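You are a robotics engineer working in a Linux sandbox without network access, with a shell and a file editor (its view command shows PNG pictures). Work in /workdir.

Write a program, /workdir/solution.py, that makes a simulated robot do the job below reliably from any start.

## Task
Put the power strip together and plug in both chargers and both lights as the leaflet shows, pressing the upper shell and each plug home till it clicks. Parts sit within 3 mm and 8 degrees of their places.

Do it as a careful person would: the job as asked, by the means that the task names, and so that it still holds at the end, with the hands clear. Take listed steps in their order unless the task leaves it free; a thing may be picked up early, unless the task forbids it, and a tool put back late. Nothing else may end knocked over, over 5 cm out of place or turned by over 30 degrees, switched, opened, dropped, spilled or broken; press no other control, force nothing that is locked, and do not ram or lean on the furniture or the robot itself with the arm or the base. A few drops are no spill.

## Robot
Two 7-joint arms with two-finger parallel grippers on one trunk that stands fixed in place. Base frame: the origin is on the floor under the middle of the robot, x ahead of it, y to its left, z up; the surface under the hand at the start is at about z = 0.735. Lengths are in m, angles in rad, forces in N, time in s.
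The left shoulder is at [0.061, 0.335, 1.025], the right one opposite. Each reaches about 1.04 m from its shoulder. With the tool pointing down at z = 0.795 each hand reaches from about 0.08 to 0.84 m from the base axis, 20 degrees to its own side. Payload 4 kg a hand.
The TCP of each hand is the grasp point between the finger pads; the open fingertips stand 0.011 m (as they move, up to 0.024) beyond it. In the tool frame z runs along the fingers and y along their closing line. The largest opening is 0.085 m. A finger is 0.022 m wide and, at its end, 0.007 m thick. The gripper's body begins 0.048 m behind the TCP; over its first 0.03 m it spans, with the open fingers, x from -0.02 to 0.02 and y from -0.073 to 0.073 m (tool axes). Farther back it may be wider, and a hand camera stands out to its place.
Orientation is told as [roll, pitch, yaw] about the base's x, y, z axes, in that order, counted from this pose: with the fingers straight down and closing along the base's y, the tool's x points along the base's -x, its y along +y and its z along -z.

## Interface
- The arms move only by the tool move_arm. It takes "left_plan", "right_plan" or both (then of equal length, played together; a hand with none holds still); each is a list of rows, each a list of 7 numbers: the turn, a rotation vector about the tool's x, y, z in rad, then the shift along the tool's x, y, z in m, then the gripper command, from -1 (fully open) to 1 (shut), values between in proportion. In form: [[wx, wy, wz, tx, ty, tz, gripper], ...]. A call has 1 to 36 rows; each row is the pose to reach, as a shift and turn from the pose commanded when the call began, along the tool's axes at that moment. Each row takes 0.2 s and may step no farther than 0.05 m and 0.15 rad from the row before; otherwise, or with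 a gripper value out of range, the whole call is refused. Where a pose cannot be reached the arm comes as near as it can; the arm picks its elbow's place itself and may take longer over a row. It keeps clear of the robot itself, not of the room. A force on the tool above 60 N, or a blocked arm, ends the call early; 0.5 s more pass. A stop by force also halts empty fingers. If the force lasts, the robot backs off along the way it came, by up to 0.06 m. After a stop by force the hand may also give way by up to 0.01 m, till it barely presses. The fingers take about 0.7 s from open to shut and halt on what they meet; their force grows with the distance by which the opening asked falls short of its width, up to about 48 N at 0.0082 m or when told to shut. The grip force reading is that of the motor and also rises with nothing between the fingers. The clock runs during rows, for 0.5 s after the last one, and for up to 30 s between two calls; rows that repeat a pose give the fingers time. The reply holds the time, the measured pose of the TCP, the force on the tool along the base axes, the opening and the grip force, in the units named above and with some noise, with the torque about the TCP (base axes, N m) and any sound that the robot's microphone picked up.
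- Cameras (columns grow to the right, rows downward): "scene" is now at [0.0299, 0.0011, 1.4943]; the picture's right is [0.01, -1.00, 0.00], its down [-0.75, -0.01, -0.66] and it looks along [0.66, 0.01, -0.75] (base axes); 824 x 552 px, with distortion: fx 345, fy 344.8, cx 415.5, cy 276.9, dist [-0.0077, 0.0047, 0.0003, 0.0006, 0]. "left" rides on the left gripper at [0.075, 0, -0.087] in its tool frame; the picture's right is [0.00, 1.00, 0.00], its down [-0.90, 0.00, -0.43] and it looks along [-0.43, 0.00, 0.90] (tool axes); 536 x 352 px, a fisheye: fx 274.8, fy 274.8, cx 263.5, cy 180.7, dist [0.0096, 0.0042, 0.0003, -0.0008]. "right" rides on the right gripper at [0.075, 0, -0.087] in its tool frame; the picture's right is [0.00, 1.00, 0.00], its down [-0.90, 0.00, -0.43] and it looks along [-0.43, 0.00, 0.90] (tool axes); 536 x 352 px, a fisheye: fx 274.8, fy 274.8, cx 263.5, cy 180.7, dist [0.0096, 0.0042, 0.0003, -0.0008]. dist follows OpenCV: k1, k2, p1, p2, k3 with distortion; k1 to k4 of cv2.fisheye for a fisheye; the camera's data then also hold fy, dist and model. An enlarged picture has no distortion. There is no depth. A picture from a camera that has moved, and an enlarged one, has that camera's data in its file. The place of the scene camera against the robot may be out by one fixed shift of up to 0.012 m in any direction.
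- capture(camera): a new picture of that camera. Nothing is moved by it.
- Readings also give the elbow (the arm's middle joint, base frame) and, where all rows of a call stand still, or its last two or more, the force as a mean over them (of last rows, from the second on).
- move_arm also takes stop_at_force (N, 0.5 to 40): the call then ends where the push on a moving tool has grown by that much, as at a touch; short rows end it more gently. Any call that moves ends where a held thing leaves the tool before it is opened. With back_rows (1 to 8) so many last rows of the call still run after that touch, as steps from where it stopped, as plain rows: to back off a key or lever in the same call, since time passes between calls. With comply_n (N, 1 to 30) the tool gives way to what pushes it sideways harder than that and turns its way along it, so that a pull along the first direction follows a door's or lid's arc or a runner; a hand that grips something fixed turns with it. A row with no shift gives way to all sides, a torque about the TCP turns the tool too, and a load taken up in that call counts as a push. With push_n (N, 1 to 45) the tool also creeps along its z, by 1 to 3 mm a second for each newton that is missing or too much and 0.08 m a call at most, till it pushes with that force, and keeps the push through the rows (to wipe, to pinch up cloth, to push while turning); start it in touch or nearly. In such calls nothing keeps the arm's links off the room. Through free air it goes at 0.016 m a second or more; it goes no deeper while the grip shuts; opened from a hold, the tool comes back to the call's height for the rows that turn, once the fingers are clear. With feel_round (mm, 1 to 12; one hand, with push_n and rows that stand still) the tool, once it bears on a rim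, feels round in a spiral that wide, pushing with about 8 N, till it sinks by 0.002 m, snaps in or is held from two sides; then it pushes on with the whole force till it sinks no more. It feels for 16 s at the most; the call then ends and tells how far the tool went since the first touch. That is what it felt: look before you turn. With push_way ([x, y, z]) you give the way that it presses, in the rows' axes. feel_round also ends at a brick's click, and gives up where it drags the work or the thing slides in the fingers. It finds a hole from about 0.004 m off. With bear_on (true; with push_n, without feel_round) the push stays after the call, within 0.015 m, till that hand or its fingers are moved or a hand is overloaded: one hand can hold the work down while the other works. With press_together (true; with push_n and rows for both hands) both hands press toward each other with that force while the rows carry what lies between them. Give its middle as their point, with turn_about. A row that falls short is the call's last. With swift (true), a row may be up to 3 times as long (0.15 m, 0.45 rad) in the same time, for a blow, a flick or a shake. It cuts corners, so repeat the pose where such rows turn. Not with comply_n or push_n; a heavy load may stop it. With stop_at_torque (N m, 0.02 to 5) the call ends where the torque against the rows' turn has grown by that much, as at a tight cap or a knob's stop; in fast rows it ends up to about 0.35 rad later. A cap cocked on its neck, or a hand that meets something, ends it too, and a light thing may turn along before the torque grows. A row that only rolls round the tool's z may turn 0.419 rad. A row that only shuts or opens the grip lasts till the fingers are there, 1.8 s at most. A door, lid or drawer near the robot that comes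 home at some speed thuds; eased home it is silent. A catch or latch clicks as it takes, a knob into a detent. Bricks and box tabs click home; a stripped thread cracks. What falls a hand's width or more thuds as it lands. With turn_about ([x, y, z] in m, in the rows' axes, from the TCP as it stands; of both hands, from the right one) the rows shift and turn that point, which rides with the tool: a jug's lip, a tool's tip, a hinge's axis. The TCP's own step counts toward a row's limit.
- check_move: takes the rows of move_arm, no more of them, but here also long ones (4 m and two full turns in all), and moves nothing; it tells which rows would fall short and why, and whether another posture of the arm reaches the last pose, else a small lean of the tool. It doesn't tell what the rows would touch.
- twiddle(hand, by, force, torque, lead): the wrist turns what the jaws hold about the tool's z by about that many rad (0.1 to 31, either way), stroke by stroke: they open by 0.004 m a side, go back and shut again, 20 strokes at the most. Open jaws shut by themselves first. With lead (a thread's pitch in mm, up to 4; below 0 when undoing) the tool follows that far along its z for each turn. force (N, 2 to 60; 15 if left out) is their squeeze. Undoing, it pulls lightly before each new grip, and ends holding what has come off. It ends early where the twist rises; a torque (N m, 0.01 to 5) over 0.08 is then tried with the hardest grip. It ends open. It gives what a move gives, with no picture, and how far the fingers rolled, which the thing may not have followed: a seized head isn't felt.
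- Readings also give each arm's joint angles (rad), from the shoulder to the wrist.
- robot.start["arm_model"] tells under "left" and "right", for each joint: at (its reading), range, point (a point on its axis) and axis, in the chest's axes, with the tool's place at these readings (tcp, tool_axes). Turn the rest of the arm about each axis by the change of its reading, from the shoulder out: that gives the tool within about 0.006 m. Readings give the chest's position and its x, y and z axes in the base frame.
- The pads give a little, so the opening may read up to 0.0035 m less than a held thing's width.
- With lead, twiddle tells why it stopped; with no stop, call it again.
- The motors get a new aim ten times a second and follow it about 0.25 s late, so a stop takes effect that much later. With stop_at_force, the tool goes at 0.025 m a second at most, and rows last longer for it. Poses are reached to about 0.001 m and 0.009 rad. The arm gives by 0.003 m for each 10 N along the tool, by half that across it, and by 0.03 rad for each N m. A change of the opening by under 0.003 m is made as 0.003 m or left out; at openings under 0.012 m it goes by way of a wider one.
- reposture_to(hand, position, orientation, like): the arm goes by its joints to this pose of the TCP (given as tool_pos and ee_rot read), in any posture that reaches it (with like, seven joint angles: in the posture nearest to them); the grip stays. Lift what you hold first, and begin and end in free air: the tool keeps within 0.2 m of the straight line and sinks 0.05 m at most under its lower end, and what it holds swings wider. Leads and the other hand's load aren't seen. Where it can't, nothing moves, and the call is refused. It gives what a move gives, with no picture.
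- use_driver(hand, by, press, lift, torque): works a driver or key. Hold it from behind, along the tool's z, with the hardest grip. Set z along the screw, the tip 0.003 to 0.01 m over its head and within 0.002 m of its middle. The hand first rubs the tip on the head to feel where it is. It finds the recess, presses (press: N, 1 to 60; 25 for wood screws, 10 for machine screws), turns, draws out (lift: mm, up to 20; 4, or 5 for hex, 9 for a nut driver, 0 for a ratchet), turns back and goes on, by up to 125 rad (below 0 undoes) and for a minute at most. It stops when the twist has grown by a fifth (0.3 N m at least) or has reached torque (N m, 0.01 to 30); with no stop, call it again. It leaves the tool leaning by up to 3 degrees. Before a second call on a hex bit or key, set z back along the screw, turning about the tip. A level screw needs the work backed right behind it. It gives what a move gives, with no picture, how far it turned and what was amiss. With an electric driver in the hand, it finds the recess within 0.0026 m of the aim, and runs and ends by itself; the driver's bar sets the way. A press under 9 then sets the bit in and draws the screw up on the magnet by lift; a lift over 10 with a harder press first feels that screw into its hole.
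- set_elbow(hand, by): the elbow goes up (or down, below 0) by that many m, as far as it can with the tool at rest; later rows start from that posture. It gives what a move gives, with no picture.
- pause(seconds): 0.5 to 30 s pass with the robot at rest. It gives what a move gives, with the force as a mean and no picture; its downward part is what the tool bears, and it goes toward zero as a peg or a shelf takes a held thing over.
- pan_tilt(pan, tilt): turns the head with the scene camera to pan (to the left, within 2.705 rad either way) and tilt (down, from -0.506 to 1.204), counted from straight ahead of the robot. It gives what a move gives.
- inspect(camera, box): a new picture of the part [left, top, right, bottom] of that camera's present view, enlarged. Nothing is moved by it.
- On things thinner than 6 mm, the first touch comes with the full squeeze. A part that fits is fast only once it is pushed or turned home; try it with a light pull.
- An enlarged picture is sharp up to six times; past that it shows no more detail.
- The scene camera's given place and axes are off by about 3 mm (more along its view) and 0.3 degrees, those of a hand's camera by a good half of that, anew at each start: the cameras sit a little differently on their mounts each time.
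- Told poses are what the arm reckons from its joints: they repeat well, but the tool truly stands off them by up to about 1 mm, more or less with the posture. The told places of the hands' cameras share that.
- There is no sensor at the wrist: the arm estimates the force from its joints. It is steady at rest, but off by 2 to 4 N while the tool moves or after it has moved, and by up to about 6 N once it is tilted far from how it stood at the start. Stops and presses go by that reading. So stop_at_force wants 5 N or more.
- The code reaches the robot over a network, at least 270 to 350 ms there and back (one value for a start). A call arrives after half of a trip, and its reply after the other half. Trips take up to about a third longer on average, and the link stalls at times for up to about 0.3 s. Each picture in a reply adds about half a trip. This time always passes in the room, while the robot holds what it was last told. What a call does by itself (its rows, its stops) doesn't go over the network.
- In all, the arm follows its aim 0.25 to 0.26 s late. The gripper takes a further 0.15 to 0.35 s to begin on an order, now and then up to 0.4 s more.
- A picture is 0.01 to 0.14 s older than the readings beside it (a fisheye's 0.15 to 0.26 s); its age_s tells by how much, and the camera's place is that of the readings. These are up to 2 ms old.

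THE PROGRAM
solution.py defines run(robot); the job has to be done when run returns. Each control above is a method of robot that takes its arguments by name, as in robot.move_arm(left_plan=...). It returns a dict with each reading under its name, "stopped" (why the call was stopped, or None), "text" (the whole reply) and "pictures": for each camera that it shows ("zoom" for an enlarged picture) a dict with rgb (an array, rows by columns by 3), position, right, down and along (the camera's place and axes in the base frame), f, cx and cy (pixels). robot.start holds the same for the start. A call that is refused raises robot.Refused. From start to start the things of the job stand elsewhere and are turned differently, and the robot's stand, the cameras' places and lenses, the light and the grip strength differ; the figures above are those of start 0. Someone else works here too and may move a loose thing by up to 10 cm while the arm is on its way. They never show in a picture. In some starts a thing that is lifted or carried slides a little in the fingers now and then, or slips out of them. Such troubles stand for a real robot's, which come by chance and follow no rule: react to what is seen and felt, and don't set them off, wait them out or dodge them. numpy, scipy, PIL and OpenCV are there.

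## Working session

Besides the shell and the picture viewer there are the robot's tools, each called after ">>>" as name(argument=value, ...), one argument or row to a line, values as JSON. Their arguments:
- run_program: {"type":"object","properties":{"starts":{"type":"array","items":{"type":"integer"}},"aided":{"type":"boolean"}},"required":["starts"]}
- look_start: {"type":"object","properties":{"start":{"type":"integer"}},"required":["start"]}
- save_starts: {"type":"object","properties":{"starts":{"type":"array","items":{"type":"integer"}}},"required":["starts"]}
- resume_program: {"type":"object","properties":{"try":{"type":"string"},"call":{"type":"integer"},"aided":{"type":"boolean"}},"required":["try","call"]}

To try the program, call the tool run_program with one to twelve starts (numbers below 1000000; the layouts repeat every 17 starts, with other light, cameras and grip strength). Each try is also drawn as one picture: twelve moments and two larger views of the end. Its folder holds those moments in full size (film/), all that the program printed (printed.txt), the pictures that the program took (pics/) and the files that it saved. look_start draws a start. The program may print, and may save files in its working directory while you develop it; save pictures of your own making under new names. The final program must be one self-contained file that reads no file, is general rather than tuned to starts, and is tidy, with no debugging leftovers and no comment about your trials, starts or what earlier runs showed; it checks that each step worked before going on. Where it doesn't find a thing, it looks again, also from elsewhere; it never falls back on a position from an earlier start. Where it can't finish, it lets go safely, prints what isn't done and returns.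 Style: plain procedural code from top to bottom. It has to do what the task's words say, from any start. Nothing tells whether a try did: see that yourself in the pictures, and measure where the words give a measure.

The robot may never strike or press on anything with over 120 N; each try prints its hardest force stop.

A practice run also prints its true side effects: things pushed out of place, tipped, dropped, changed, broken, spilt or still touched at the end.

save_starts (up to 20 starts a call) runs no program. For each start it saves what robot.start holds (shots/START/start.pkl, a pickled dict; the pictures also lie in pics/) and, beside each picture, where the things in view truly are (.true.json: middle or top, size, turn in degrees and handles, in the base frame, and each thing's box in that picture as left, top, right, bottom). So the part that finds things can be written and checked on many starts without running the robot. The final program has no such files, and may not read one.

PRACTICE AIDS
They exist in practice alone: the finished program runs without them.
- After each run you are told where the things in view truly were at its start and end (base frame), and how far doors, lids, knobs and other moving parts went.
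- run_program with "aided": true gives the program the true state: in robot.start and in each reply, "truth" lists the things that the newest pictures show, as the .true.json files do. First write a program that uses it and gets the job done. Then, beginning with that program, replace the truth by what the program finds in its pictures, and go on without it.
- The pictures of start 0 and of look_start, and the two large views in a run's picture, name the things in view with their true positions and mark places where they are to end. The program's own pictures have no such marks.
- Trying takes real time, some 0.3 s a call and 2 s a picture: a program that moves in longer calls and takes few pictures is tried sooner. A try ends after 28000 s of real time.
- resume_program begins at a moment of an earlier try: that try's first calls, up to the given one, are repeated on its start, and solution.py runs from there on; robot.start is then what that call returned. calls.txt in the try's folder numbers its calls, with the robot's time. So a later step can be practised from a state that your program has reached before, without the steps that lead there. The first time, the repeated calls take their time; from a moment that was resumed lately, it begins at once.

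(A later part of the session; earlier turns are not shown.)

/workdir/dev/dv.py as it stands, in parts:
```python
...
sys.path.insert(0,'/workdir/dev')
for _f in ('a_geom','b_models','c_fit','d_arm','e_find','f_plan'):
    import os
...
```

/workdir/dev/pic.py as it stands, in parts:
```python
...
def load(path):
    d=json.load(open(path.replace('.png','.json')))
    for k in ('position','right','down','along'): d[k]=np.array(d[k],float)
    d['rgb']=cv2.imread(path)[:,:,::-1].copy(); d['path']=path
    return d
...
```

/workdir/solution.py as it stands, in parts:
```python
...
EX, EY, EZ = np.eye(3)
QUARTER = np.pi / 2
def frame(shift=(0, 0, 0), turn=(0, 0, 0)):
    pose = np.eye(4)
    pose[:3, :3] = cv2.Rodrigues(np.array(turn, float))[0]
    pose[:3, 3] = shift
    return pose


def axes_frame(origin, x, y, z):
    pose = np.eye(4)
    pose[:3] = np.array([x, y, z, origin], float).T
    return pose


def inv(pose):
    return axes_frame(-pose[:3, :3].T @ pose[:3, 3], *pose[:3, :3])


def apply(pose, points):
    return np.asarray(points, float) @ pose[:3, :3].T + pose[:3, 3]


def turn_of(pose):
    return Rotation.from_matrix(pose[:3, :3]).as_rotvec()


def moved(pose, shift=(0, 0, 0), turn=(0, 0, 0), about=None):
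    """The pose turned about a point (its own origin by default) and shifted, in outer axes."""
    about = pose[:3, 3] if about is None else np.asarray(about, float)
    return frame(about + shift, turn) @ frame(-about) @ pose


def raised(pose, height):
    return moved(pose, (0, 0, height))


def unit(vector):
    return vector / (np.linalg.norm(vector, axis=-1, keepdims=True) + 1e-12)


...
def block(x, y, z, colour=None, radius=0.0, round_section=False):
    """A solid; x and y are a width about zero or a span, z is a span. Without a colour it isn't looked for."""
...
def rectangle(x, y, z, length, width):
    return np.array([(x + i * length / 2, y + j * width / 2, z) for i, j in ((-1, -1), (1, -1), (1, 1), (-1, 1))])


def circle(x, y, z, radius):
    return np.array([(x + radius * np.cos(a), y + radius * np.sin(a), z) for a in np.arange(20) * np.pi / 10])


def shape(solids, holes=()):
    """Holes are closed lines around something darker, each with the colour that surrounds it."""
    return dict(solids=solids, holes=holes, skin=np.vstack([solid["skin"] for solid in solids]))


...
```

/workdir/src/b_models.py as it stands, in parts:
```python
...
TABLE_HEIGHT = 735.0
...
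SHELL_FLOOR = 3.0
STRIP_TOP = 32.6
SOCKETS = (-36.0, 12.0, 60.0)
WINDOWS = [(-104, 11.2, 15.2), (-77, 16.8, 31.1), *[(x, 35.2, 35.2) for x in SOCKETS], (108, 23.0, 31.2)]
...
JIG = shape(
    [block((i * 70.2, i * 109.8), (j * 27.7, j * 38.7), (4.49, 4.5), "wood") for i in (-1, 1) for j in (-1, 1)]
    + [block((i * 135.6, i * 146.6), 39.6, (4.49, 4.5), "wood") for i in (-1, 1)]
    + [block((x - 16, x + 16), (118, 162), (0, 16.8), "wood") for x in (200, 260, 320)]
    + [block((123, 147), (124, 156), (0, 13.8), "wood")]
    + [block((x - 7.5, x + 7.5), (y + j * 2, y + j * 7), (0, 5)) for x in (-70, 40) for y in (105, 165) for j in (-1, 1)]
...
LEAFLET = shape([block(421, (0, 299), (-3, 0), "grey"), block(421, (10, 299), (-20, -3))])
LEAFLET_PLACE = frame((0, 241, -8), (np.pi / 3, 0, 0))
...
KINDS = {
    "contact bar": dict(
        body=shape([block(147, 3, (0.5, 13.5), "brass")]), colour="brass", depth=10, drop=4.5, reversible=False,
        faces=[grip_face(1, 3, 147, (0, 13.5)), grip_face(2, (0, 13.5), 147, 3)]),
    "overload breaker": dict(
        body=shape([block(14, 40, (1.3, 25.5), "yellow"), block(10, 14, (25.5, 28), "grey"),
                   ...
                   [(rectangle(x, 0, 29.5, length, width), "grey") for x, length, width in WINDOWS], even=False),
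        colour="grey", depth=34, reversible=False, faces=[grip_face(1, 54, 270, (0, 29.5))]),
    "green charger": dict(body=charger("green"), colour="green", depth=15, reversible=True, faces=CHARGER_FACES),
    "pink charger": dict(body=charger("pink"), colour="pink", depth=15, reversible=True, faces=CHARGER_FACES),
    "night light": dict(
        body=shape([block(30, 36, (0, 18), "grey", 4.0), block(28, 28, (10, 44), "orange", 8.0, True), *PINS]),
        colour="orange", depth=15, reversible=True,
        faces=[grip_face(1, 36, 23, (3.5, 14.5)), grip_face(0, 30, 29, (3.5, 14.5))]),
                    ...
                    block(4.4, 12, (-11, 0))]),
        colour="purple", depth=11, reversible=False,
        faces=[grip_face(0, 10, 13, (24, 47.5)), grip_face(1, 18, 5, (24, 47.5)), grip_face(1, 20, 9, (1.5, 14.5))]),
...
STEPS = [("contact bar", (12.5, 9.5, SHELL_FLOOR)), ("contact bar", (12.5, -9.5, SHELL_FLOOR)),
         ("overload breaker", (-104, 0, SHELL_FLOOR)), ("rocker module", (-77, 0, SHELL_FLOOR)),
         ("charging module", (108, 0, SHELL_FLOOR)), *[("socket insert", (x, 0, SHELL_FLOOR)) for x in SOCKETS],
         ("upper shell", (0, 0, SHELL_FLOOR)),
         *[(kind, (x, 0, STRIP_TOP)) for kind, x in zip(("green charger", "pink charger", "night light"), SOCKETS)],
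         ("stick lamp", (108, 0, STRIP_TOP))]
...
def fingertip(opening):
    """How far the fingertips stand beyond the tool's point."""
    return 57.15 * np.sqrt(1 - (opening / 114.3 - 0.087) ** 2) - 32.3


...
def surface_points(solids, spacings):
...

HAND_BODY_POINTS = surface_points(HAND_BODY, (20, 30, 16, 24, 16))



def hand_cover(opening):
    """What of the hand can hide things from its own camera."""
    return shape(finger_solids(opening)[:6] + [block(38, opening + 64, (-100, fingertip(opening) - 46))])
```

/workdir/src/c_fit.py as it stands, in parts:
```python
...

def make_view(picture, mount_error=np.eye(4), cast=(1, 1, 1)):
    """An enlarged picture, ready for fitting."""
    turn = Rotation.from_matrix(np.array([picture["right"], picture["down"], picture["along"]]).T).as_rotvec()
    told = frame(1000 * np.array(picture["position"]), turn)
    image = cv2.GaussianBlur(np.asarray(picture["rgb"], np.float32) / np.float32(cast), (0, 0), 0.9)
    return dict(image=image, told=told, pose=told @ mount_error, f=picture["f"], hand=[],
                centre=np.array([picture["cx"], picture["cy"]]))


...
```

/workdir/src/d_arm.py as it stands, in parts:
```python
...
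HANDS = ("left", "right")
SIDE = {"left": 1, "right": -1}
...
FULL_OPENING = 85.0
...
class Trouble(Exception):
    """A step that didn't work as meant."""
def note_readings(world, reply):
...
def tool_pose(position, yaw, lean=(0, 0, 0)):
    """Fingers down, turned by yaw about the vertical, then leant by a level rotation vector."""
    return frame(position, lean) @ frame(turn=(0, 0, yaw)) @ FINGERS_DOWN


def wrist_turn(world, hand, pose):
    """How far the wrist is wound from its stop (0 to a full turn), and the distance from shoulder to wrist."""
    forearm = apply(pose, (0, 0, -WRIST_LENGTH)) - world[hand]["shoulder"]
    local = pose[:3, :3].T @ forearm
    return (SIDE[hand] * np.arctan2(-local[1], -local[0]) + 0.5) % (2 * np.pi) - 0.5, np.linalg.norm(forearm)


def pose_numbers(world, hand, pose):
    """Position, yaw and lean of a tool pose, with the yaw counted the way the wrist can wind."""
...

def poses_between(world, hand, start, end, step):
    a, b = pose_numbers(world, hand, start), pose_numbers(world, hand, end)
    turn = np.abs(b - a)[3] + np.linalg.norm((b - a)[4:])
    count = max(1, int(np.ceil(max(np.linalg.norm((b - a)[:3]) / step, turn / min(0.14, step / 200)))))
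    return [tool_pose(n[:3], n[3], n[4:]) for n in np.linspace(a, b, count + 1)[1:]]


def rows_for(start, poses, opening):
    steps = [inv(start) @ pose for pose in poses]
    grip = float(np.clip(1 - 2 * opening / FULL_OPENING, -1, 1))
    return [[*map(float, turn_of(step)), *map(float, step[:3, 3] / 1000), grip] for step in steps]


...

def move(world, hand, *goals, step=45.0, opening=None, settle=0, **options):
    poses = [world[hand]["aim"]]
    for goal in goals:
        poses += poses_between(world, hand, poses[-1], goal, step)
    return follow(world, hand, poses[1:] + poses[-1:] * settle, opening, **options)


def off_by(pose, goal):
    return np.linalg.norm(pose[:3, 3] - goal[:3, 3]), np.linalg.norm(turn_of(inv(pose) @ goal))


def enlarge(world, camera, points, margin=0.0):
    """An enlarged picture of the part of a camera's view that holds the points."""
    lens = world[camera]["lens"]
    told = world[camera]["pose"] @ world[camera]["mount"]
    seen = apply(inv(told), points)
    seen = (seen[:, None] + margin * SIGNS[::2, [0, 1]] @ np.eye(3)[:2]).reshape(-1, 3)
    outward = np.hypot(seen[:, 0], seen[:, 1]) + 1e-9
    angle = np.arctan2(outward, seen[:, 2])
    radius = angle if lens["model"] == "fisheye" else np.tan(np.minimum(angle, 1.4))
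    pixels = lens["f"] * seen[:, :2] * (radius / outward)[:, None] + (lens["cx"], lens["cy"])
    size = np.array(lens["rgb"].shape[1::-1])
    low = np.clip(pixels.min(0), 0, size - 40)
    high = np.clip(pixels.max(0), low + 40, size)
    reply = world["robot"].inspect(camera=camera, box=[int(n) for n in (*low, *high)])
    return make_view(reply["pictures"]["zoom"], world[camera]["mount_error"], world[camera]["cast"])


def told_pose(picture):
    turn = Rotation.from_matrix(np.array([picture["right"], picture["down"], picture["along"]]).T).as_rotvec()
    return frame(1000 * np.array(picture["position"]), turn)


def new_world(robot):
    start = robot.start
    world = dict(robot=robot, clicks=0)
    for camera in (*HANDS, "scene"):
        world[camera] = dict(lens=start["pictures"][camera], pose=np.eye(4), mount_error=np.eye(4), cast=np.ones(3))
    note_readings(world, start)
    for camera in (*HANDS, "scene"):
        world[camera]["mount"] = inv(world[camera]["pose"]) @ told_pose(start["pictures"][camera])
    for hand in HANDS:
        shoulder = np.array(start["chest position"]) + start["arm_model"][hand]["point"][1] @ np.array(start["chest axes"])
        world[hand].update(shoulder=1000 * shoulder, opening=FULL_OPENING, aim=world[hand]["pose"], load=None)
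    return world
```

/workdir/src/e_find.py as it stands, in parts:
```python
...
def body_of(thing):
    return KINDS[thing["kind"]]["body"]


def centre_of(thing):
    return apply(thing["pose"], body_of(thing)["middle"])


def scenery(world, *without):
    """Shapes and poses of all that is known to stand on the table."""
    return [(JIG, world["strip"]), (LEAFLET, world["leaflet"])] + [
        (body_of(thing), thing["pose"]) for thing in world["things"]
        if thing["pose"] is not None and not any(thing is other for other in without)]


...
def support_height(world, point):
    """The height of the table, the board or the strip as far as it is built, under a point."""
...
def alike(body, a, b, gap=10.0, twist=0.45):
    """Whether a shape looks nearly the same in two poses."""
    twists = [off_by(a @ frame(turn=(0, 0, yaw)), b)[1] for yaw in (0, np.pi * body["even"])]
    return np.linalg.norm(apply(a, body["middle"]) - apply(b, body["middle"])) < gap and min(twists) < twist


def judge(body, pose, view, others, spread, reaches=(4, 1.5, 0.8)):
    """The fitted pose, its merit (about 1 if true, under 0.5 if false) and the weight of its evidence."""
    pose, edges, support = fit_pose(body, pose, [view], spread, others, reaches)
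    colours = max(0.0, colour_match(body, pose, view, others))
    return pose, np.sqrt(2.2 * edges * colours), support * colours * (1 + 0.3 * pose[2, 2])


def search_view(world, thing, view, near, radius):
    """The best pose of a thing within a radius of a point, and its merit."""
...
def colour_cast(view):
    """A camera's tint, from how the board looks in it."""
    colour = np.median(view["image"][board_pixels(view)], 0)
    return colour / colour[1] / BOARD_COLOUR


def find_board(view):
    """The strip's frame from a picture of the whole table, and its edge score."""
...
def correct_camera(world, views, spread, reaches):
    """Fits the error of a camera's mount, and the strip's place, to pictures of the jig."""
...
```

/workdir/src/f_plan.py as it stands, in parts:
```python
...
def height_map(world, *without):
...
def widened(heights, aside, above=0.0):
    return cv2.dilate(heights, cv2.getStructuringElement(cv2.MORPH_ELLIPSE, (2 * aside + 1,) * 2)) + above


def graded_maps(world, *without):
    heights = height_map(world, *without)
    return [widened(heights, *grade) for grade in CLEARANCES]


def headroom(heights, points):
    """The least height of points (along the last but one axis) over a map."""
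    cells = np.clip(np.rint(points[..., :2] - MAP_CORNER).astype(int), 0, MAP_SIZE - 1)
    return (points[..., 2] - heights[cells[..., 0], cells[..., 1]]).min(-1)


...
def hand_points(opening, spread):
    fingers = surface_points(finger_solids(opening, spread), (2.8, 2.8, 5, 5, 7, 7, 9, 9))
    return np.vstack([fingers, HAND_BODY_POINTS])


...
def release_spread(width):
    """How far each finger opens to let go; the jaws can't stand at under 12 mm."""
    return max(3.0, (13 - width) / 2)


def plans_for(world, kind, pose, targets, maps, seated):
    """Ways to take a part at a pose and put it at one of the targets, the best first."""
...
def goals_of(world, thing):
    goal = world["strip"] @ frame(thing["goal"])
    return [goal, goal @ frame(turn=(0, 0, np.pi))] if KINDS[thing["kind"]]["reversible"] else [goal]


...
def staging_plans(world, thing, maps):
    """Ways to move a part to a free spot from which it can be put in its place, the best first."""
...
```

View /tmp/a.png

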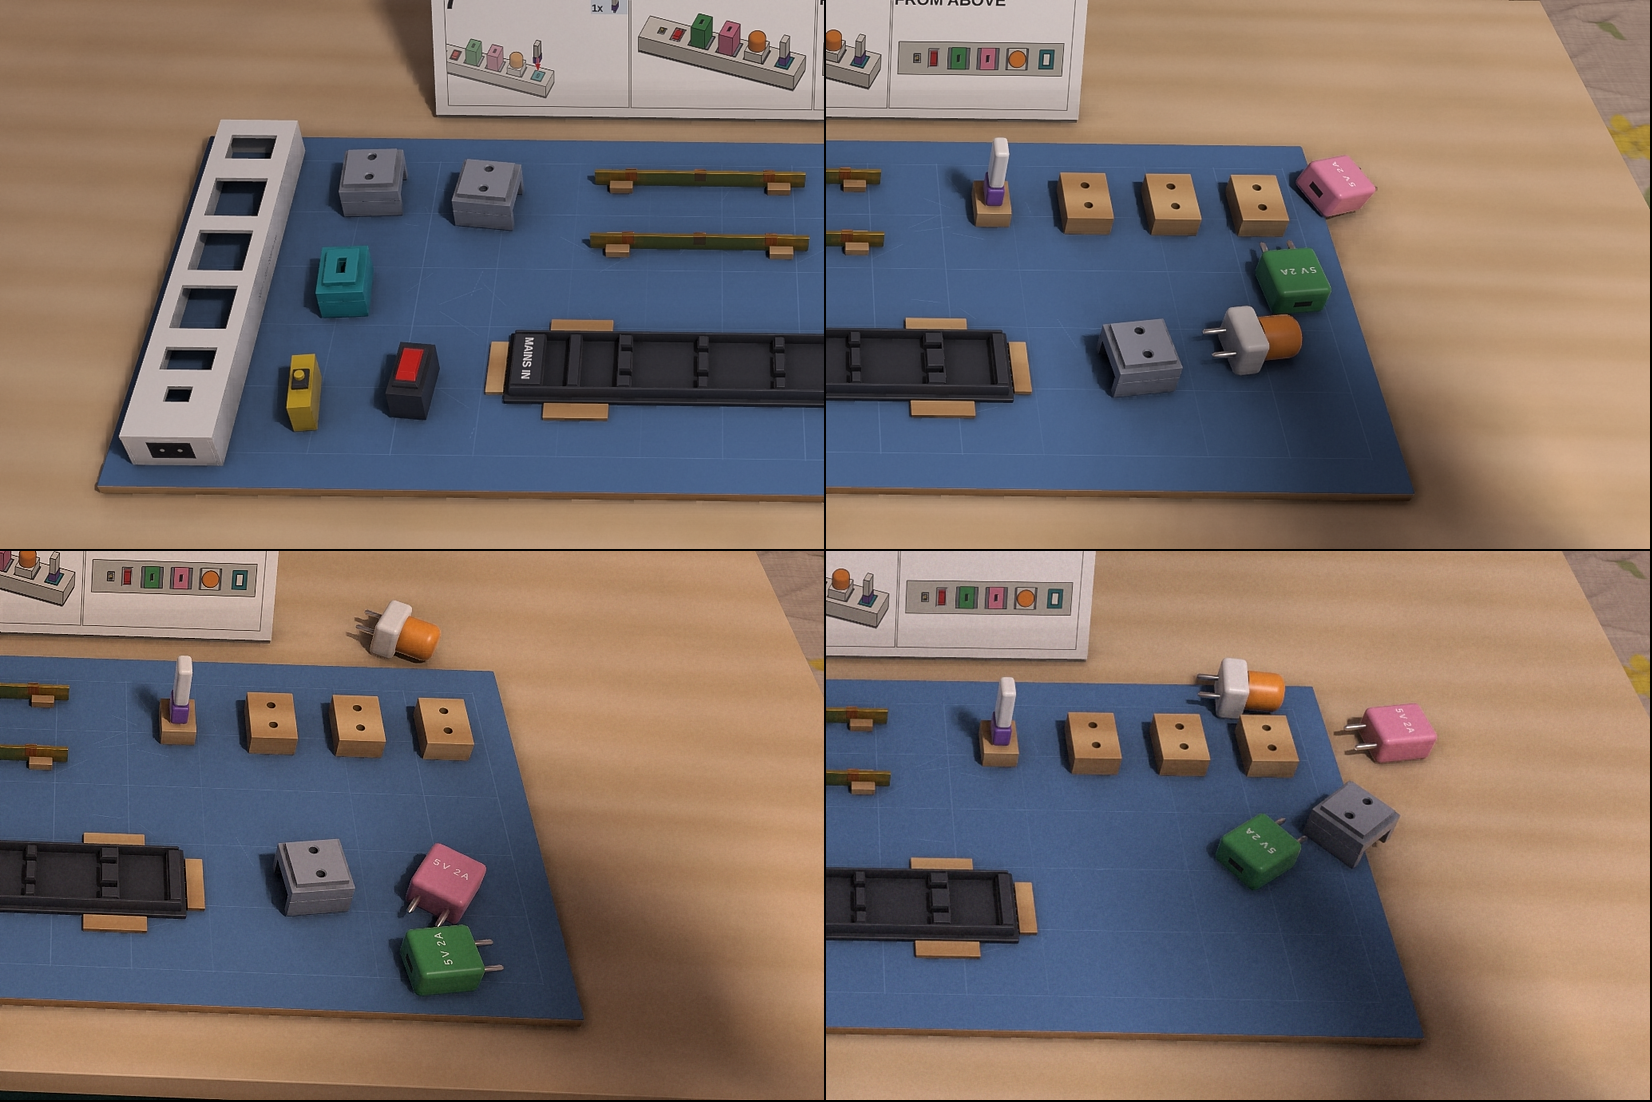

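```bash
cd /workdir && python3 - <<'EOF'
import re
s=open('src/d_arm.py').read()
s=s.replace('''def poses_between(world, hand, start, end, step):
    a, b = pose_numbers(world, hand, start), pose_numbers(world, hand, end)
    turn = np.abs(b - a)[3] + np.linalg.norm((b - a)[4:])
    count = max(1, int(np.ceil(max(np.linalg.norm((b - a)[:3]) / step, turn / min(0.14, step / 200)))))
''','''def poses_between(world, hand, start, end, step):
    """Evenly spaced poses, at most a step apart; a radian of turn counts as 330 mm."""
    a, b = pose_numbers(world, hand, start), pose_numbers(world, hand, end)
    turn = np.abs(b - a)[3] + np.linalg.norm((b - a)[4:])
    count = max(1, int(np.ceil(max(np.linalg.norm((b - a)[:3]), 330 * turn) / step)))
''')
s=s.replace('''def move(world, hand, *goals, step=45.0, opening=None, settle=0, **options):
    poses = [world[hand]["aim"]]
    for goal in goals:
        poses += poses_between(world, hand, poses[-1], goal, step)
    return follow(world, hand, poses[1:] + poses[-1:] * settle, opening, **options)
''','''def move(world, hand, goal, step=46.0, opening=None, settle=0, **options):
    poses = poses_between(world, hand, world[hand]["aim"], goal, step)
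    return follow(world, hand, poses + [goal] * settle, opening, **options)
''')
s=s.replace('''    return make_view(reply["pictures"]["zoom"], world[camera]["mount_error"], world[camera]["cast"])
''','''    view = make_view(reply["pictures"]["zoom"], world[camera]["mount_error"], world[camera]["cast"])
    if camera in HANDS:
        view["hand"] = [(hand_cover(world[camera]["width"]), world[camera]["pose"])]
    return view
''')
s=s.replace('''def told_pose(picture):
    turn = Rotation.from_matrix(np.array([picture["right"], picture["down"], picture["along"]]).T).as_rotvec()
    return frame(1000 * np.array(picture["position"]), turn)


''','')
s=s.replace('''    world = dict(robot=robot, clicks=0)
''','''    world = dict(robot=robot, clicks=0, strip=None, leaflet=None,
                 things=[dict(kind=kind, goal=goal, pose=None, done=False) for kind, goal in STEPS])
''')
open('src/d_arm.py','w').write(s)
s=open('src/c_fit.py').read()
s=s.replace('''def make_view(picture, mount_error=np.eye(4), cast=(1, 1, 1)):
    """An enlarged picture, ready for fitting."""
    turn = Rotation.from_matrix(np.array([picture["right"], picture["down"], picture["along"]]).T).as_rotvec()
    told = frame(1000 * np.array(picture["position"]), turn)
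''','''def told_pose(picture):
    turn = Rotation.from_matrix(np.array([picture["right"], picture["down"], picture["along"]]).T).as_rotvec()
    return frame(1000 * np.array(picture["position"]), turn)


def make_view(picture, mount_error=np.eye(4), cast=(1, 1, 1)):
    """An enlarged picture, ready for fitting."""
    told = told_pose(picture)
''')
open('src/c_fit.py','w').write(s)
s=open('src/b_models.py').read()
s=s.replace('''(20, 30, 16, 24, 16))



def''','''(20, 30, 16, 24, 16))


def''')
open('src/b_models.py','w').write(s)
EOF
cat > src/g_travel.py <<'EOF'


# ---------------------------------------------------------------------------
# Getting about.
# ---------------------------------------------------------------------------

LOOSE_HEIGHT = 45.0
TOUCH = 8.0
PARKING_YAW = 1.2
PARKING_JOINTS = [-0.45, 0.1, 0.0, 1.8, 0.0, 1.2, 2.2]


def parking_pose(hand):
    return tool_pose((380, 480 * SIDE[hand], 1000), PARKING_YAW * SIDE[hand])


def unwind(world, hand):
    """Parks an arm, from free air, in the posture that all other moves start from."""
    arm, pose = world[hand], parking_pose(hand)
    try:
        note_readings(world, world["robot"].reposture_to(
            hand=hand, position=list(pose[:3, 3] / 1000), orientation=[0, 0, PARKING_YAW * SIDE[hand]],
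            like=PARKING_JOINTS))
        arm["aim"] = arm["pose"]
    except world["robot"].Refused:
        move(world, hand, pose)


def route(world, hand, start, goal, opening, load=None, grasp=None):
    """The two corners of a way up, across and down that keeps the hand and its load clear."""
    points = hand_points(round(opening), 0.0)
    if load:
        points = np.vstack([points, apply(inv(grasp), surface_points(body_of(load)["solids"], [8] * 9))])
    heights = np.maximum(widened(height_map(world, load), 12, 10), world["strip"][2, 3] + LOOSE_HEIGHT)
    level = max(pose[2, 3] - headroom(heights, apply(pose, points))
                for pose in [start] + poses_between(world, hand, start, goal, 20))
    return [raised(pose, max(0.0, level - pose[2, 3])) for pose in (start, goal)]


def go(world, hand, goal, **options):
    """A move through free air; nothing should stop it."""
    stopped = move(world, hand, goal, **options)
    if stopped:
        raise Trouble(f"the {hand} hand was stopped: {stopped}")


def lower(world, hand, goal, step=5.0):
    """Goes slowly to a pose, or till the hand touches something. Returns how far it stayed above it."""
    move(world, hand, goal, step=step, stop_at_force=TOUCH)
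    return world[hand]["pose"][2, 3] - goal[2, 3]


def travel(world, hand, goal, opening=None):
    """Takes the tool over everything to a pose, or to the lowest safe place above it."""
    arm = world[hand]
    if off_by(goal, parking_pose(hand))[0] > 1:
        park(world, HANDS[hand == "left"])
    widest = arm["width"] if arm["load"] else max(arm["width"], opening or 0)
    up, over = route(world, hand, arm["aim"], goal, widest, arm["load"], arm.get("grasp"))
    if up[2, 3] > arm["aim"][2, 3] + 2:
        go(world, hand, up, step=15.0 if arm["load"] else 30.0)
    go(world, hand, over, step=32.0 if arm["load"] else 46.0, opening=opening, settle=2)
    if off_by(arm["pose"], over)[0] > 8:
        raise Trouble(f"the {hand} hand fell short")


def park(world, hand):
    if off_by(world[hand]["pose"], parking_pose(hand))[0] > 20:
        travel(world, hand, parking_pose(hand))


def in_reach(world, hand, poses):
    """Whether the robot says that the tool can go through the poses."""
    path = [world[hand]["aim"]]
    for pose in poses:
        path += poses_between(world, hand, path[-1], pose, 300)
    try:
        reply = world["robot"].check_move(**{hand + "_plan": rows_for(path[0], path[1:], world[hand]["opening"])})
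    except world["robot"].Refused:
        return False
    return "fall short" not in reply["text"]
EOF
cat > src/h_look.py <<'EOF'


# ---------------------------------------------------------------------------
# Looking: with the head camera over the whole table, with the hand cameras from close by.
# ---------------------------------------------------------------------------

LEAST_MERIT = 0.35
SEARCH_ORDER = {"upper shell": 1, "contact bar": 2, "socket insert": 3}
CLOSED_STRIP = shape(
    [block(270, 54, (SHELL_FLOOR, STRIP_TOP - 0.1), "grey")] + JIG["solids"][:10],
    [(rectangle(x, 0, STRIP_TOP - 0.1, length, width), "grey") for x, length, width in WINDOWS]
    + [(circle(x, y, STRIP_TOP - 0.2, 2.7), "grey") for x in SOCKETS for y in (-9.5, 9.5)]
    + [(rectangle(108, 0, STRIP_TOP - 0.2, 5, 12.8), "teal")], even=False)


def tint(world, camera, views):
    cast = np.mean([colour_cast(view) for view in views], 0)
    world[camera]["cast"] = world[camera]["cast"] * cast
    for view in views:
        view["image"] /= np.float32(cast)


def scene_views(world):
    """Two overlapping enlarged pictures of the board and the table around it, with the arms out of the way."""
    for hand in HANDS:
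        park(world, hand)
    return [enlarge(world, "scene", apply(world["strip"], [(x, y, 0) for x in span for y in (-120, 300)]))
            for span in ((-430, 100), (-40, 520))]


def calibrate(world, hand):
    """Finds the error of a hand camera's mount, and the strip's exact place, from three sides of the jig."""
    views, side = [], SIDE[hand]
    for yaw, x in ((0.25, -100), (QUARTER, -130), (np.pi, -80)):
        travel(world, hand, tool_pose(apply(world["strip"], (side * x, 0, 92)), side * yaw), FULL_OPENING)
        views.append(enlarge(world, hand, apply(world["strip"], [(side * x, y, 3) for x in (-150, -60) for y in (-45, 45)])))
    tint(world, hand, views)
    error, world["strip"], score = correct_camera(world, views, (2, 2, 2, 0.3, 0.3, 0.3, 8, 8, 1), (12, 5, 2, 1, 0.7))
    if score < 0.2:
        raise Trouble(f"the {hand} hand's camera doesn't find the jig")
    world[hand]["mount_error"] = world[hand]["mount_error"] @ error


def get_bearings(world):
    """Finds the board, the leaflet and the parts, and the errors of the three cameras."""
    for hand in HANDS:
        unwind(world, hand)
    whole = enlarge(world, "scene", [(x, y, TABLE_HEIGHT) for x in (450, 950) for y in (-600, 600)])
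    tint(world, "scene", [whole])
    world["strip"] = seen = find_board(whole)[0]
    world["leaflet"] = seen @ LEAFLET_PLACE
    views = scene_views(world)
    for hand in HANDS:
        calibrate(world, hand)
    for view in views:
        view["pose"] = world["strip"] @ inv(seen) @ view["pose"]
    correct_camera(world, views, (3, 3, 5, 0.3, 0.3, 0.3, 1e-3, 1e-3, 1e-3), (5, 2, 1))
    world["scene"]["mount_error"] = inv(views[0]["told"]) @ views[0]["pose"]
    whole["pose"] = whole["told"] @ world["scene"]["mount_error"]
    place = world["strip"] @ LEAFLET_PLACE
    found, score, _ = fit_pose(LEAFLET, place, [whole], (15, 10, 1, 2, 0.5, 3), reaches=(30, 10, 4, 2))
    world["leaflet"] = found if score > 0.15 else place
    survey(world, views)
    for kind, axis in (("contact bar", -EY), ("socket insert", EX)):
        things = [thing for thing in world["things"] if thing["kind"] == kind and thing["pose"] is not None]
        poses = sorted((thing["pose"] for thing in things), key=lambda pose: (inv(world["strip"]) @ pose)[:3, 3] @ axis)
        for thing, pose in zip(things, poses):
            thing["pose"] = pose


def note_pose(world, thing, pose, views):
    """Takes a fitted pose as a thing's own: laid flat where the pictures allow it, and not turned end for end."""
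    body, others = body_of(thing), scenery(world, thing)
    middle = apply(pose, body["middle"])
    up = pose[:3, np.abs(pose[2, :3]).argmax()]
    thing["flat"] = False
    if abs(up[2]) > np.cos(0.25):
        flat = moved(pose, turn=np.cross(up, EZ) / up[2] * abs(up[2]) ** 0.667, about=middle)
        gap = min(apply(flat, body["skin"])[:, 2].min(), flat[2, 3]) - support_height(world, middle)
        ray = middle - views[0]["pose"][:3, 3]
        lying = -12 < gap < (2 if thing["kind"] == "stick lamp" else 7) and thing["kind"] != "stick lamp"
        flat = moved(flat, -gap * lying * ray / min(ray[2], -30))
        flat, score, _ = fit_pose(body, flat, views, (2, 2, 0.3 if lying else 3, 0.1, 0.1, 5), others, (2.5, 1, 0.8))
        if score > 0.85 * fit_pose(body, pose, views, (1, 1, 1, 2, 2, 2), others, (0.8,))[1]:
            pose, thing["flat"] = flat, True
    before = thing.get("last", world["strip"])
    if body["even"] and pose[:3, 0] @ before[:3, 0] + pose[:3, 1] @ before[:3, 1] < 0:
        pose = pose @ frame(turn=(0, 0, np.pi))
    thing["pose"] = thing["last"] = pose


def survey(world, views):
    """Checks the loose things against pictures of the whole board, and looks for those not where they were."""
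    loose = [thing for thing in world["things"] if not thing["done"]]
    for thing in loose:
        if thing["pose"] is not None:
            fits = [judge(body_of(thing), thing["pose"], view, scenery(world, thing), (1, 1, 1, 2, 2, 2), (2, 1))
                    for view in views]
            if max(merit for _, merit, _ in fits) < 0.45:
                thing["pose"] = None
    for thing in sorted(loose, key=lambda thing: SEARCH_ORDER.get(thing["kind"], 0)):
        if thing["pose"] is None:
            finds = [search_view(world, thing, view, apply(world["strip"], (0, 90, 15)), 540) for view in views]
            best = int(np.argmax([weight for _, _, weight in finds]))
            if finds[best][1] > LEAST_MERIT:
                note_pose(world, thing, finds[best][0], [views[best]])


def look_closely(world, hand, thing):
    """Measures a thing with a hand's camera. Returns whether it is there."""
    body, others = body_of(thing), scenery(world, thing)
    view = enlarge(world, hand, apply(thing["pose"], body["skin"]), 22)
    pose, merit, weight = judge(body, thing["pose"], view, others, (3, 3, 3, 8, 8, 8), (6, 2.5, 1, 0.8))
    if merit < 0.6 or not alike(body, pose, thing["pose"], 5, 0.2):
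        pose, merit, _ = max((pose, merit, weight), search_view(world, thing, view, centre_of(thing), 40),
                             key=lambda find: find[2])
    if merit > LEAST_MERIT:
        note_pose(world, thing, pose, [view])
    return merit > LEAST_MERIT


def strip_seen(world, view, *without):
    """Where a hand's picture shows the strip, which makes up for the small errors of the arm's told pose."""
    closed = any(thing["done"] for thing in world["things"] if thing["kind"] == "upper shell")
    others = [(body, pose) for body, pose in scenery(world, *without)[2:]
              if not closed or apply(inv(world["strip"]), pose[:3, 3])[2] > STRIP_TOP - 3]
    pose, score, support = fit_pose(CLOSED_STRIP if closed else JIG, world["strip"], [view],
                                    (1, 1, 0.5, 0.1, 0.1, 0.3), others, (2.5, 1, 0.7))
    return pose if score > 0.15 and support > 8 else world["strip"]


def look_at_load(world, hand, thing, target):
    """Measures how the held thing sits in the fingers. Returns its target as that picture shows it."""
    arm, body = world[hand], body_of(thing)
    held = arm["pose"] @ inv(arm["grasp"])
    view = enlarge(world, hand, np.vstack([apply(held, body["skin"]), apply(target, body["skin"])]), 32)
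    across = unit(arm["pose"][:3, 1] * (1, 1, 0))
    axes = axes_frame(arm["pose"][:3, 3], np.cross(across, EZ), across, EZ)
    pose, score, _ = fit_pose(body, held, [view], (2, 0.5, 1.5, 1, 3, 1), (), (4, 1.5, 0.8, 0.6), axes)
    thing["pose"], arm["grasp"] = pose, inv(pose) @ arm["pose"]
    return strip_seen(world, view) @ inv(world["strip"]) @ target
EOF
cat > src/i_steps.py <<'EOF'


# ---------------------------------------------------------------------------
# Taking a part and putting it in.
# ---------------------------------------------------------------------------

SQUEEZE = 9.0
GIVE = np.array([0.15, 0.15, 0.3])
PUSHES = (14, 24, 33, 42, 50)


def choose_plan(world, thing):
    maps = graded_maps(world, thing)
    plans = plans_for(world, thing["kind"], thing["pose"], goals_of(world, thing), maps, True)
    if (not plans or plans[0]["worth"] < -3.5) and KINDS[thing["kind"]]["reversible"]:
        plans = staging_plans(world, thing, maps) + plans
    for plan in plans[:12]:
        start, end = thing["pose"] @ plan["grasp"], plan["target"] @ plan["grasp"]
        if in_reach(world, plan["hand"], [raised(start, LOOK_RISE), start, raised(end, 60), end]):
            return plan
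    raise Trouble(f"no way to grip the {thing['kind']}")


def take(world, thing):
    """Grips a thing after a close look at it. Returns the plan that the grip belongs to."""
    for _ in range(4):
        plan, planned = choose_plan(world, thing), thing["pose"]
        hand, arm = plan["hand"], world[plan["hand"]]
        travel(world, hand, raised(planned @ plan["grasp"], LOOK_RISE), plan["opening"])
        if not look_closely(world, hand, thing):
            thing["pose"] = None
            raise Trouble(f"the {thing['kind']} isn't where it was")
        if alike(body_of(thing), planned, thing["pose"], 6, 0.12):
            break
    grip = thing["pose"] @ plan["grasp"]
    go(world, hand, raised(grip, 0.7 * LOOK_RISE), step=15.0)
    if lower(world, hand, grip) > 2.5:
        raise Trouble(f"the fingers met something beside the {thing['kind']}")
    follow(world, hand, [grip], max(0.0, plan["width"] - SQUEEZE))
    if not -3.6 < arm["width"] - plan["width"] < 1.5 or arm["width"] < 0.8:
        follow(world, hand, [grip], plan["opening"])
        raise Trouble(f"the fingers didn't close on the {thing['kind']}")
    grasp = inv(thing["pose"]) @ arm["pose"]
    grasp[:3, 3] += grasp[:3, 1] * ((plan["grasp"] - grasp)[:3, 3] @ grasp[:3, 1])
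    arm["load"], arm["grasp"] = thing, grasp
    return plan


def press_home(world, hand, home):
    """Pushes straight down, harder and harder, till a click is heard. home is the tool's pose by then."""
    arm, clicks = world[hand], world["clicks"]
    give = home[:3, :3] @ (GIVE * (home[:3, :3].T @ -EZ))
    for push in PUSHES:
        above = arm["pose"][2, 3] - home[2, 3]
        move(world, hand, moved(home, above * EZ + push * give), step=1.5, settle=2)
        if world["clicks"] > clicks:
            break
    move(world, hand, raised(home, arm["pose"][2, 3] - home[2, 3]), step=3.0)
    return world["clicks"] > clicks


def let_go(world, hand):
    arm = world[hand]
    arm["load"]["pose"] = arm["load"]["last"] = arm["pose"] @ inv(arm["grasp"])
    follow(world, hand, [arm["aim"]], arm["width"] + 1 + 2 * release_spread(arm["width"]))
    arm["load"] = None
    go(world, hand, raised(arm["aim"], LOOK_RISE), step=12.0, settle=1)


def put(world, thing, plan):
    """Carries the held thing to the plan's target and sets it in or down."""
    hand, arm, kind = plan["hand"], world[plan["hand"]], KINDS[thing["kind"]]
    depth, drop = kind["depth"] * plan["seated"], kind.get("drop", 0.0) * plan["seated"]
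    for _ in range(3):
        hover = raised(plan["target"] @ arm["grasp"], depth + 20)
        travel(world, hand, moved(hover, apply(world["strip"], (0, kind.get("aside", 0), 0)) - world["strip"][:3, 3]))
        home = look_at_load(world, hand, thing, plan["target"]) @ arm["grasp"]
        go(world, hand, raised(home, arm["aim"][2, 3] - home[2, 3]), step=15.0, settle=1)
        clicks = world["clicks"]
        if lower(world, hand, raised(home, depth + 4)) < 2:
            lower(world, hand, raised(home, drop or -2.5), step=2.0)
        above = arm["pose"][2, 3] - home[2, 3] - drop
        if plan["seated"] and kind.get("clicks") and above < kind["clicks"]:
            if world["clicks"] > clicks or press_home(world, hand, home):
                break
        elif above < 2.5:
            break
    let_go(world, hand)


def install(world, thing):
    for _ in range(3):
        try:
            if thing["pose"] is None:
                survey(world, scene_views(world))
            plan = take(world, thing)
            put(world, thing, plan)
            if plan["seated"]:
                thing["pose"], thing["done"] = plan["target"], True
                check_seat(world, plan["hand"], thing)
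                return
        except Trouble as trouble:
            print(trouble)
            return


def check_seat(world, hand, thing):
    body = body_of(thing)
    view = enlarge(world, hand, apply(thing["pose"], body["skin"]), 32)
    strip = strip_seen(world, view)
    goal = strip @ inv(world["strip"]) @ thing["pose"]
    pose, score, _ = fit_pose(body, goal, [view], (2, 2, 3, 5, 5, 5), scenery(world, thing), (4, 1.5, 0.8))
    return inv(goal) @ pose, score


def run(robot):
    world = new_world(robot)
    get_bearings(world)
    for thing in world["things"]:
        install(world, thing)
        if not thing["done"]:
            break
    for hand in HANDS:
        park(world, hand)
EOF
python3 - <<'EOF'
s=open('/workdir/src/b_models.py').read()
s=s.replace('''colour="grey", depth=34, reversible=False, faces''','''colour="grey", depth=34, clicks=8, aside=-50, reversible=False, faces''')
s=s.replace('''colour="green", depth=15,''','''colour="green", depth=15, clicks=12,''').replace('''colour="pink", depth=15,''','''colour="pink", depth=15, clicks=12,''').replace('''colour="orange", depth=15,''','''colour="orange", depth=15, clicks=12,''').replace('''colour="purple", depth=11,''','''colour="purple", depth=11, clicks=9,''')
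open('/workdir/src/b_models.py','w').write(s)
EOF
cat > dev/debug.py <<'EOF'

# ---- development only ----
import pickle as _pickle, time as _time, traceback as _tb
np.set_printoptions(precision=2, suppress=True, linewidth=200)
_LOG = []
_W = []
def dbg(*a):
    with open("log.txt", "a") as f: print(*a, file=f)
_follow, _enlarge = follow, enlarge
def follow(world, hand, poses, opening=None, **options):
    rb = world["robot"]
    r = _follow(world, hand, poses, opening, **options)
    a = world[hand]; L = rb.last
    extra = " | ".join(l for l in L["text"].splitlines() if not re.match("clock|left|right|chest|head|truth", l))[:200]
    dbg("  #%d t%.0f %s" % (rb.n, L["clock"], hand[0]), a["pose"][:3, 3].round(1), "e", (a["pose"][:3, 3] - poses[-1][:3, 3]).round(1), (1000 * turn_of(a["pose"] @ inv(poses[-1]))).round().astype(int), "F", a["force"].round().astype(int), "w%.1f %.0fN" % (a["width"], L[hand + "_gripper_force"]), *options.values(), extra)
    return r
def _state(world):
    return _pickle.loads(_pickle.dumps({k: ({a: b for a, b in v.items() if a != "lens"} if k in (*HANDS, "scene") else v) for k, v in world.items() if k != "robot"}))
def _flush(): _pickle.dump(_LOG, open("log.pkl", "wb"))
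def enlarge(world, camera, points, margin=0.0):
    v = _enlarge(world, camera, points, margin)
    L = world["robot"].last_any
    _LOG.append(dict(n=world["robot"].n, camera=camera, told=v["told"], tool=world[camera]["pose"].copy(), width=world[camera].get("width"), err=world[camera]["mount_error"], truth=L.get("truth"), cast=world[camera]["cast"], state=_state(world), fits=[], tag=_tb.extract_stack()[-2].name))
    _flush()
    dbg("  #%d pic %d %s f %.0f" % (world["robot"].n, len(_LOG) - 1, camera, v["f"]), _LOG[-1]["tag"])
    return v
class _Spy:
    def __init__(self, robot):
        self.r = robot; self.start = robot.start; self.Refused = robot.Refused; self.n = 0; self.last = self.last_any = robot.start
    def __getattr__(self, name):
        def call(**k):
            try: r = getattr(self.r, name)(**k)
            except self.Refused as e:
                dbg("  REFUSED", name, e); raise
            finally: self.n += 1
            self.last_any = r
            if "clock" in r: self.last = r
            if name == "check_move" and "fall short" in r["text"]: dbg("  check:", r["text"][:160])
            if name == "reposture_to": dbg("  repost", k["hand"], r[k["hand"] + "_joint angles"], r["stopped"])
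            return r
        return call
_new_world = new_world
def new_world(robot):
    w = _new_world(_Spy(robot)); _W.append(w); return w
def _name(body):
    return next((k for k, v in KINDS.items() if v["body"] is body), None) or next((k for k, v in globals().items() if v is body), "?")
_fit_pose = fit_pose
def fit_pose(body, pose, views, spread, others=(), reaches=(4, 1.5, 0.8), axes=np.eye(4)):
    r = _fit_pose(body, pose, views, spread, others, reaches, axes)
    st = [f.name for f in _tb.extract_stack()]
    if "search_view" not in st and "survey" not in st and _LOG:
        d = axes[:3, :3].T @ (apply(r[0], body["middle"]) - apply(pose, body["middle"]))
        dbg("     fit", st[-2], _name(body), "d", d.round(1), "deg", np.degrees(axes[:3, :3].T @ turn_of(r[0] @ inv(pose))).round(1), "sc %.2f sup %.0f" % r[1:])
        _LOG[-1]["fits"].append((st[-2], _name(body), pose, r[0])); _flush()
    return r
def _wrap(name, before=None, after=None):
    f = globals()[name]
    def g(*a, **k):
        t = _time.process_time()
        if before: before(*a, **k)
        r = f(*a, **k)
        if after: after(r, _time.process_time() - t, *a, **k)
        return r
    globals()[name] = g
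_NAMES = {'contact bar': 'brass contact bar', 'green charger': 'green travel charger', 'pink charger': 'pink travel charger', 'night light': 'orange night light', 'stick lamp': 'purple stick lamp'}
def _vs_truth(thing):
    tr = _LOG[-1]["truth"] if _LOG else None
    if thing["pose"] is None: return "NONE"
    c = centre_of(thing); s = "%s tilt %.0f" % (c.round(1), np.degrees(np.arccos(np.clip(thing["pose"][2, 2], -1, 1))))
    cand = [x for x in tr or [] if x["name"] == _NAMES.get(thing["kind"], thing["kind"])]
    if not cand: return s
    b = min(cand, key=lambda x: np.linalg.norm(1000 * np.array(x["centre"]) - c))
    return s + " /%s err %s" % (b["tilt"], (c - 1000 * np.array(b["centre"])).round(1))
def _show(w, p, pose):
    def one(T):
        n = pose_numbers(w, p['hand'], T); return f"yaw {np.degrees(n[3]):.0f} lean {np.degrees(np.linalg.norm(n[4:])):.0f}{'H' if T[2,0]>0.05 else 'L' if T[2,0]<-0.05 else ''} r{wrist_turn(w,p['hand'],T)[1]:.0f}"
    return f"{p['hand'][0]} {'' if p['seated'] else 'STAGE '}worth {p['worth']:.1f} w{p['width']:.0f}/{p['opening']:.0f} tip {apply(p['grasp'],(0,0,fingertip(p['width']))).round()} pick {one(pose@p['grasp'])} place {one(p['target']@p['grasp'])}"
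_wrap("install", before=lambda w, t: (dbg("== %s (call %d)" % (t["kind"], w["robot"].n)), _pickle.dump(_state(w), open("state%d.pkl" % w["robot"].n, "wb"))))
_wrap("choose_plan", after=lambda r, dt, w, t, *a: dbg("  PLAN", _show(w, r, t["pose"]), "%.1fs" % dt))
_wrap("look_closely", after=lambda r, dt, w, h, t, *a: dbg("  LOOK", r, _vs_truth(t), "flat" if t.get("flat") else "", "%.1fs" % dt))
_wrap("look_at_load", after=lambda r, dt, w, h, t, *a: dbg("  LOAD", _vs_truth(t), "home z %.1f" % (r @ w[h]["grasp"])[2, 3]))
_wrap("survey", after=lambda r, dt, w, v: [dbg("  SURVEY", t["kind"], _vs_truth(t), "flat" if t.get("flat") else "") for t in w["things"] if not t["done"]] + [dbg("  %.1fs" % dt)])
_wrap("correct_camera", after=lambda r, dt, *a: dbg("  CAMERA", r[0][:3, 3], np.degrees(turn_of(r[0])), "strip", r[1][:3, 3], np.degrees(turn_of(r[1]))[2].round(2), "sc %.2f" % r[2]))
_print = print
def print(*a):
    _print(*a); dbg("PRINT", *a)
EOF
cat > build.sh <<'EOF'
#!/bin/bash
# build.sh [final | extra files...]
cd /workdir
if [ "$1" = final ]; then cat src/*.py > solution.py; else cat src/*.py dev/debug.py "$@" > solution.py; fi
python3 -c "import ast,sys; ast.parse(open('solution.py').read())" && python3 -m pyflakes solution.py 2>/dev/null | head
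EOF
chmod +x build.sh; sed -i "s/for _f in ('a_geom','b_models','c_fit','d_arm','e_find','f_plan'):/for _f in [os.path.basename(p)[:-3] for p in sorted(glob.glob('\/workdir\/src\/*.py'))]:/" dev/dv.py
cat > /tmp/lim.py <<'EOF'
_install2 = install
def install(world, thing):
    if sum(t["done"] for t in world["things"]) < 4: _install2(world, thing)
EOF
./build.sh /tmp/lim.py; python3 -c "
exec(open('/workdir/solution.py').read()); _print('ok')"
```

```text
ok
```

>>> run_program(
  starts=[0],
  aided=true,
)

```text
start 0: the program crashed; ended at 3 s after 1 calls; force stops 0; side effects: none; picture: runs/009_start0/film.png
truly, at the start (base frame, m): brass contact bar middle [0.715, 0.005, 0.751], turned -90.0 degrees; brass contact bar middle [0.775, 0.005, 0.751], turned -90.0 degrees; overload breaker middle [0.58, 0.245, 0.76], turned -84.0 degrees; rocker module middle [0.59, 0.18, 0.761], turned -95.0 degrees; charging module middle [0.67, 0.235, 0.759], turned -86.0 degrees; socket insert middle [0.76, 0.23, 0.759], turned -87.0 degrees; socket insert middle [0.75, 0.15, 0.759], turned -96.0 degrees; socket insert middle [0.61, -0.225, 0.759], turned -82.0 degrees; upper shell middle [0.67, 0.315, 0.759], turned 0.0 degrees; green travel charger middle [0.685, -0.337, 0.756], turned -138.0 degrees; pink travel charger middle [0.773, -0.396, 0.752], turned -90.0 degrees; orange night light middle [0.625, -0.3, 0.759], turned -82.0 degrees; purple stick lamp middle [0.75, -0.145, 0.777], turned -90.0 degrees; lower shell middle [0.61, -0.01, 0.75], turned -90.0 degrees; blue work board middle [0.67, -0.01, 0.748], turned -90.0 degrees
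truly, at the end (base frame, m): brass contact bar middle [0.715, 0.005, 0.751], turned -90.0 degrees; brass contact bar middle [0.775, 0.005, 0.751], turned -90.0 degrees; overload breaker middle [0.58, 0.245, 0.76], turned -84.0 degrees; rocker module middle [0.59, 0.18, 0.761], turned -95.0 degrees; charging module middle [0.67, 0.235, 0.759], turned -86.0 degrees; socket insert middle [0.76, 0.23, 0.759], turned -87.0 degrees; socket insert middle [0.75, 0.15, 0.759], turned -96.0 degrees; socket insert middle [0.61, -0.225, 0.759], turned -82.0 degrees; upper shell middle [0.67, 0.315, 0.759], turned 0.0 degrees; green travel charger middle [0.685, -0.337, 0.756], turned -138.0 degrees; pink travel charger middle [0.773, -0.396, 0.752], turned -90.0 degrees; orange night light middle [0.625, -0.3, 0.759], turned -82.0 degrees; purple stick lamp middle [0.75, -0.145, 0.777], turned -90.0 degrees; lower shell middle [0.61, -0.01, 0.75], turned -90.0 degrees; blue work board middle [0.67, -0.01, 0.748], turned -90.0 degrees
Traceback (most recent call last):
  File "solution.py", line 1378, in run
    get_bearings(world)
    ~~~~~~~~~~~~^^^^^^^
  File "solution.py", line 1166, in get_bearings
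    unwind(world, hand)
    ~~~~~~^^^^^^^^^^^^^
  File "solution.py", line 1059, in unwind
    note_readings(world, world["robot"].reposture_to(
                         ~~~~~~~~~~~~~~~~~~~~~~~~~~~^
  File "solution.py", line 1423, in call
    if name == "reposture_to": dbg("  repost", k["hand"], r[k["hand"] + "_joint angles"], r["stopped"])
                               ~~~^^^^^^^^^^^^^^^^^^^^^^^^^^^^^^^^^^^^^^^^^^^^^^^^^^^^^^^^^^^^^^^^^^^^^
  File "solution.py", line 1392, in dbg
    with open("log.txt", "a") as f: print(*a, file=f)
                                    ~~~~~^^^^^^^^^^^^
TypeError: print() got an unexpected keyword argument 'file'
```

```bash
cd /workdir && python3 - <<'EOF'
s=open('dev/debug.py').read()
s=s.replace('''def dbg(*a):
    with open("log.txt", "a") as f: print(*a, file=f)''','''_print = print
def dbg(*a):
    with open("log.txt", "a") as f: _print(*a, file=f)''').replace('''_print = print
def print(*a):''','''def print(*a):''')
s=s.replace('''{k: ({a: b for a, b in v.items() if a != "lens"} if k in (*HANDS, "scene") else v) for k, v in world.items() if k != "robot"}''','''{k: v for k, v in world.items() if k != "robot"}''')
open('dev/debug.py','w').write(s)
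s=open('src/d_arm.py').read()
s=s.replace('''    size = np.array(lens["rgb"].shape[1::-1])
''','''    size = np.array(lens["size"])
''')
s=s.replace('''        world[camera] = dict(lens=start["pictures"][camera], pose=np.eye(4), mount_error=np.eye(4), cast=np.ones(3))
''','''        picture = start["pictures"][camera]
        lens = dict({key: picture[key] for key in ("model", "f", "cx", "cy")}, size=picture["rgb"].shape[1::-1])
        world[camera] = dict(lens=lens, pose=np.eye(4), mount_error=np.eye(4), cast=np.ones(3))
''')
open('src/d_arm.py','w').write(s)
import pickle
d=pickle.load(open('shots/0/start.pkl','rb'))
print({c:[k for k in d['pictures'][c]] for c in d['pictures']})
EOF
./build.sh /tmp/lim.py
```

```text
{'scene': ['position', 'right', 'down', 'along', 'f', 'cx', 'cy', 'fy', 'dist', 'model', 'age_s', 'rgb'], 'right': ['position', 'right', 'down', 'along', 'f', 'cx', 'cy', 'fy', 'dist', 'model', 'age_s', 'rgb'], 'left': ['position', 'right', 'down', 'along', 'f', 'cx', 'cy', 'fy', 'dist', 'model', 'age_s', 'rgb']}
```

>>> run_program(
  starts=[0],
  aided=true,
)

```text
start 0: the program ran to its end; ended at 151 s after 80 calls; force stops 0; side effects: none; picture: runs/010_start0/film.png
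truly, at the start (base frame, m): brass contact bar middle [0.715, 0.005, 0.751], turned -90.0 degrees; brass contact bar middle [0.775, 0.005, 0.751], turned -90.0 degrees; overload breaker middle [0.58, 0.245, 0.76], turned -84.0 degrees; rocker module middle [0.59, 0.18, 0.761], turned -95.0 degrees; charging module middle [0.67, 0.235, 0.759], turned -86.0 degrees; socket insert middle [0.76, 0.23, 0.759], turned -87.0 degrees; socket insert middle [0.75, 0.15, 0.759], turned -96.0 degrees; socket insert middle [0.61, -0.225, 0.759], turned -82.0 degrees; upper shell middle [0.67, 0.315, 0.759], turned 0.0 degrees; green travel charger middle [0.685, -0.337, 0.756], turned -138.0 degrees; pink travel charger middle [0.773, -0.396, 0.752], turned -90.0 degrees; orange night light middle [0.625, -0.3, 0.759], turned -82.0 degrees; purple stick lamp middle [0.75, -0.145, 0.777], turned -90.0 degrees; lower shell middle [0.61, -0.01, 0.75], turned -90.0 degrees; blue work board middle [0.67, -0.01, 0.748], turned -90.0 degrees
truly, at the end (base frame, m): brass contact bar middle [0.601, -0.024, 0.755], turned -90.0 degrees; brass contact bar middle [0.62, -0.023, 0.755], turned -90.0 degrees; overload breaker middle [0.611, 0.093, 0.764], turned -90.0 degrees; rocker module middle [0.61, 0.066, 0.765], turned -90.0 degrees; charging module middle [0.67, 0.235, 0.759], turned -86.0 degrees; socket insert middle [0.76, 0.23, 0.759], turned -87.0 degrees; socket insert middle [0.75, 0.15, 0.759], turned -96.0 degrees; socket insert middle [0.61, -0.225, 0.759], turned -82.0 degrees; upper shell middle [0.67, 0.315, 0.759], turned 0.0 degrees; green travel charger middle [0.685, -0.337, 0.756], turned 6.0 degrees; pink travel charger middle [0.773, -0.396, 0.752],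 turned -90.0 degrees; orange night light middle [0.625, -0.3, 0.759], turned -82.0 degrees; purple stick lamp middle [0.75, -0.145, 0.777], turned -90.0 degrees
```

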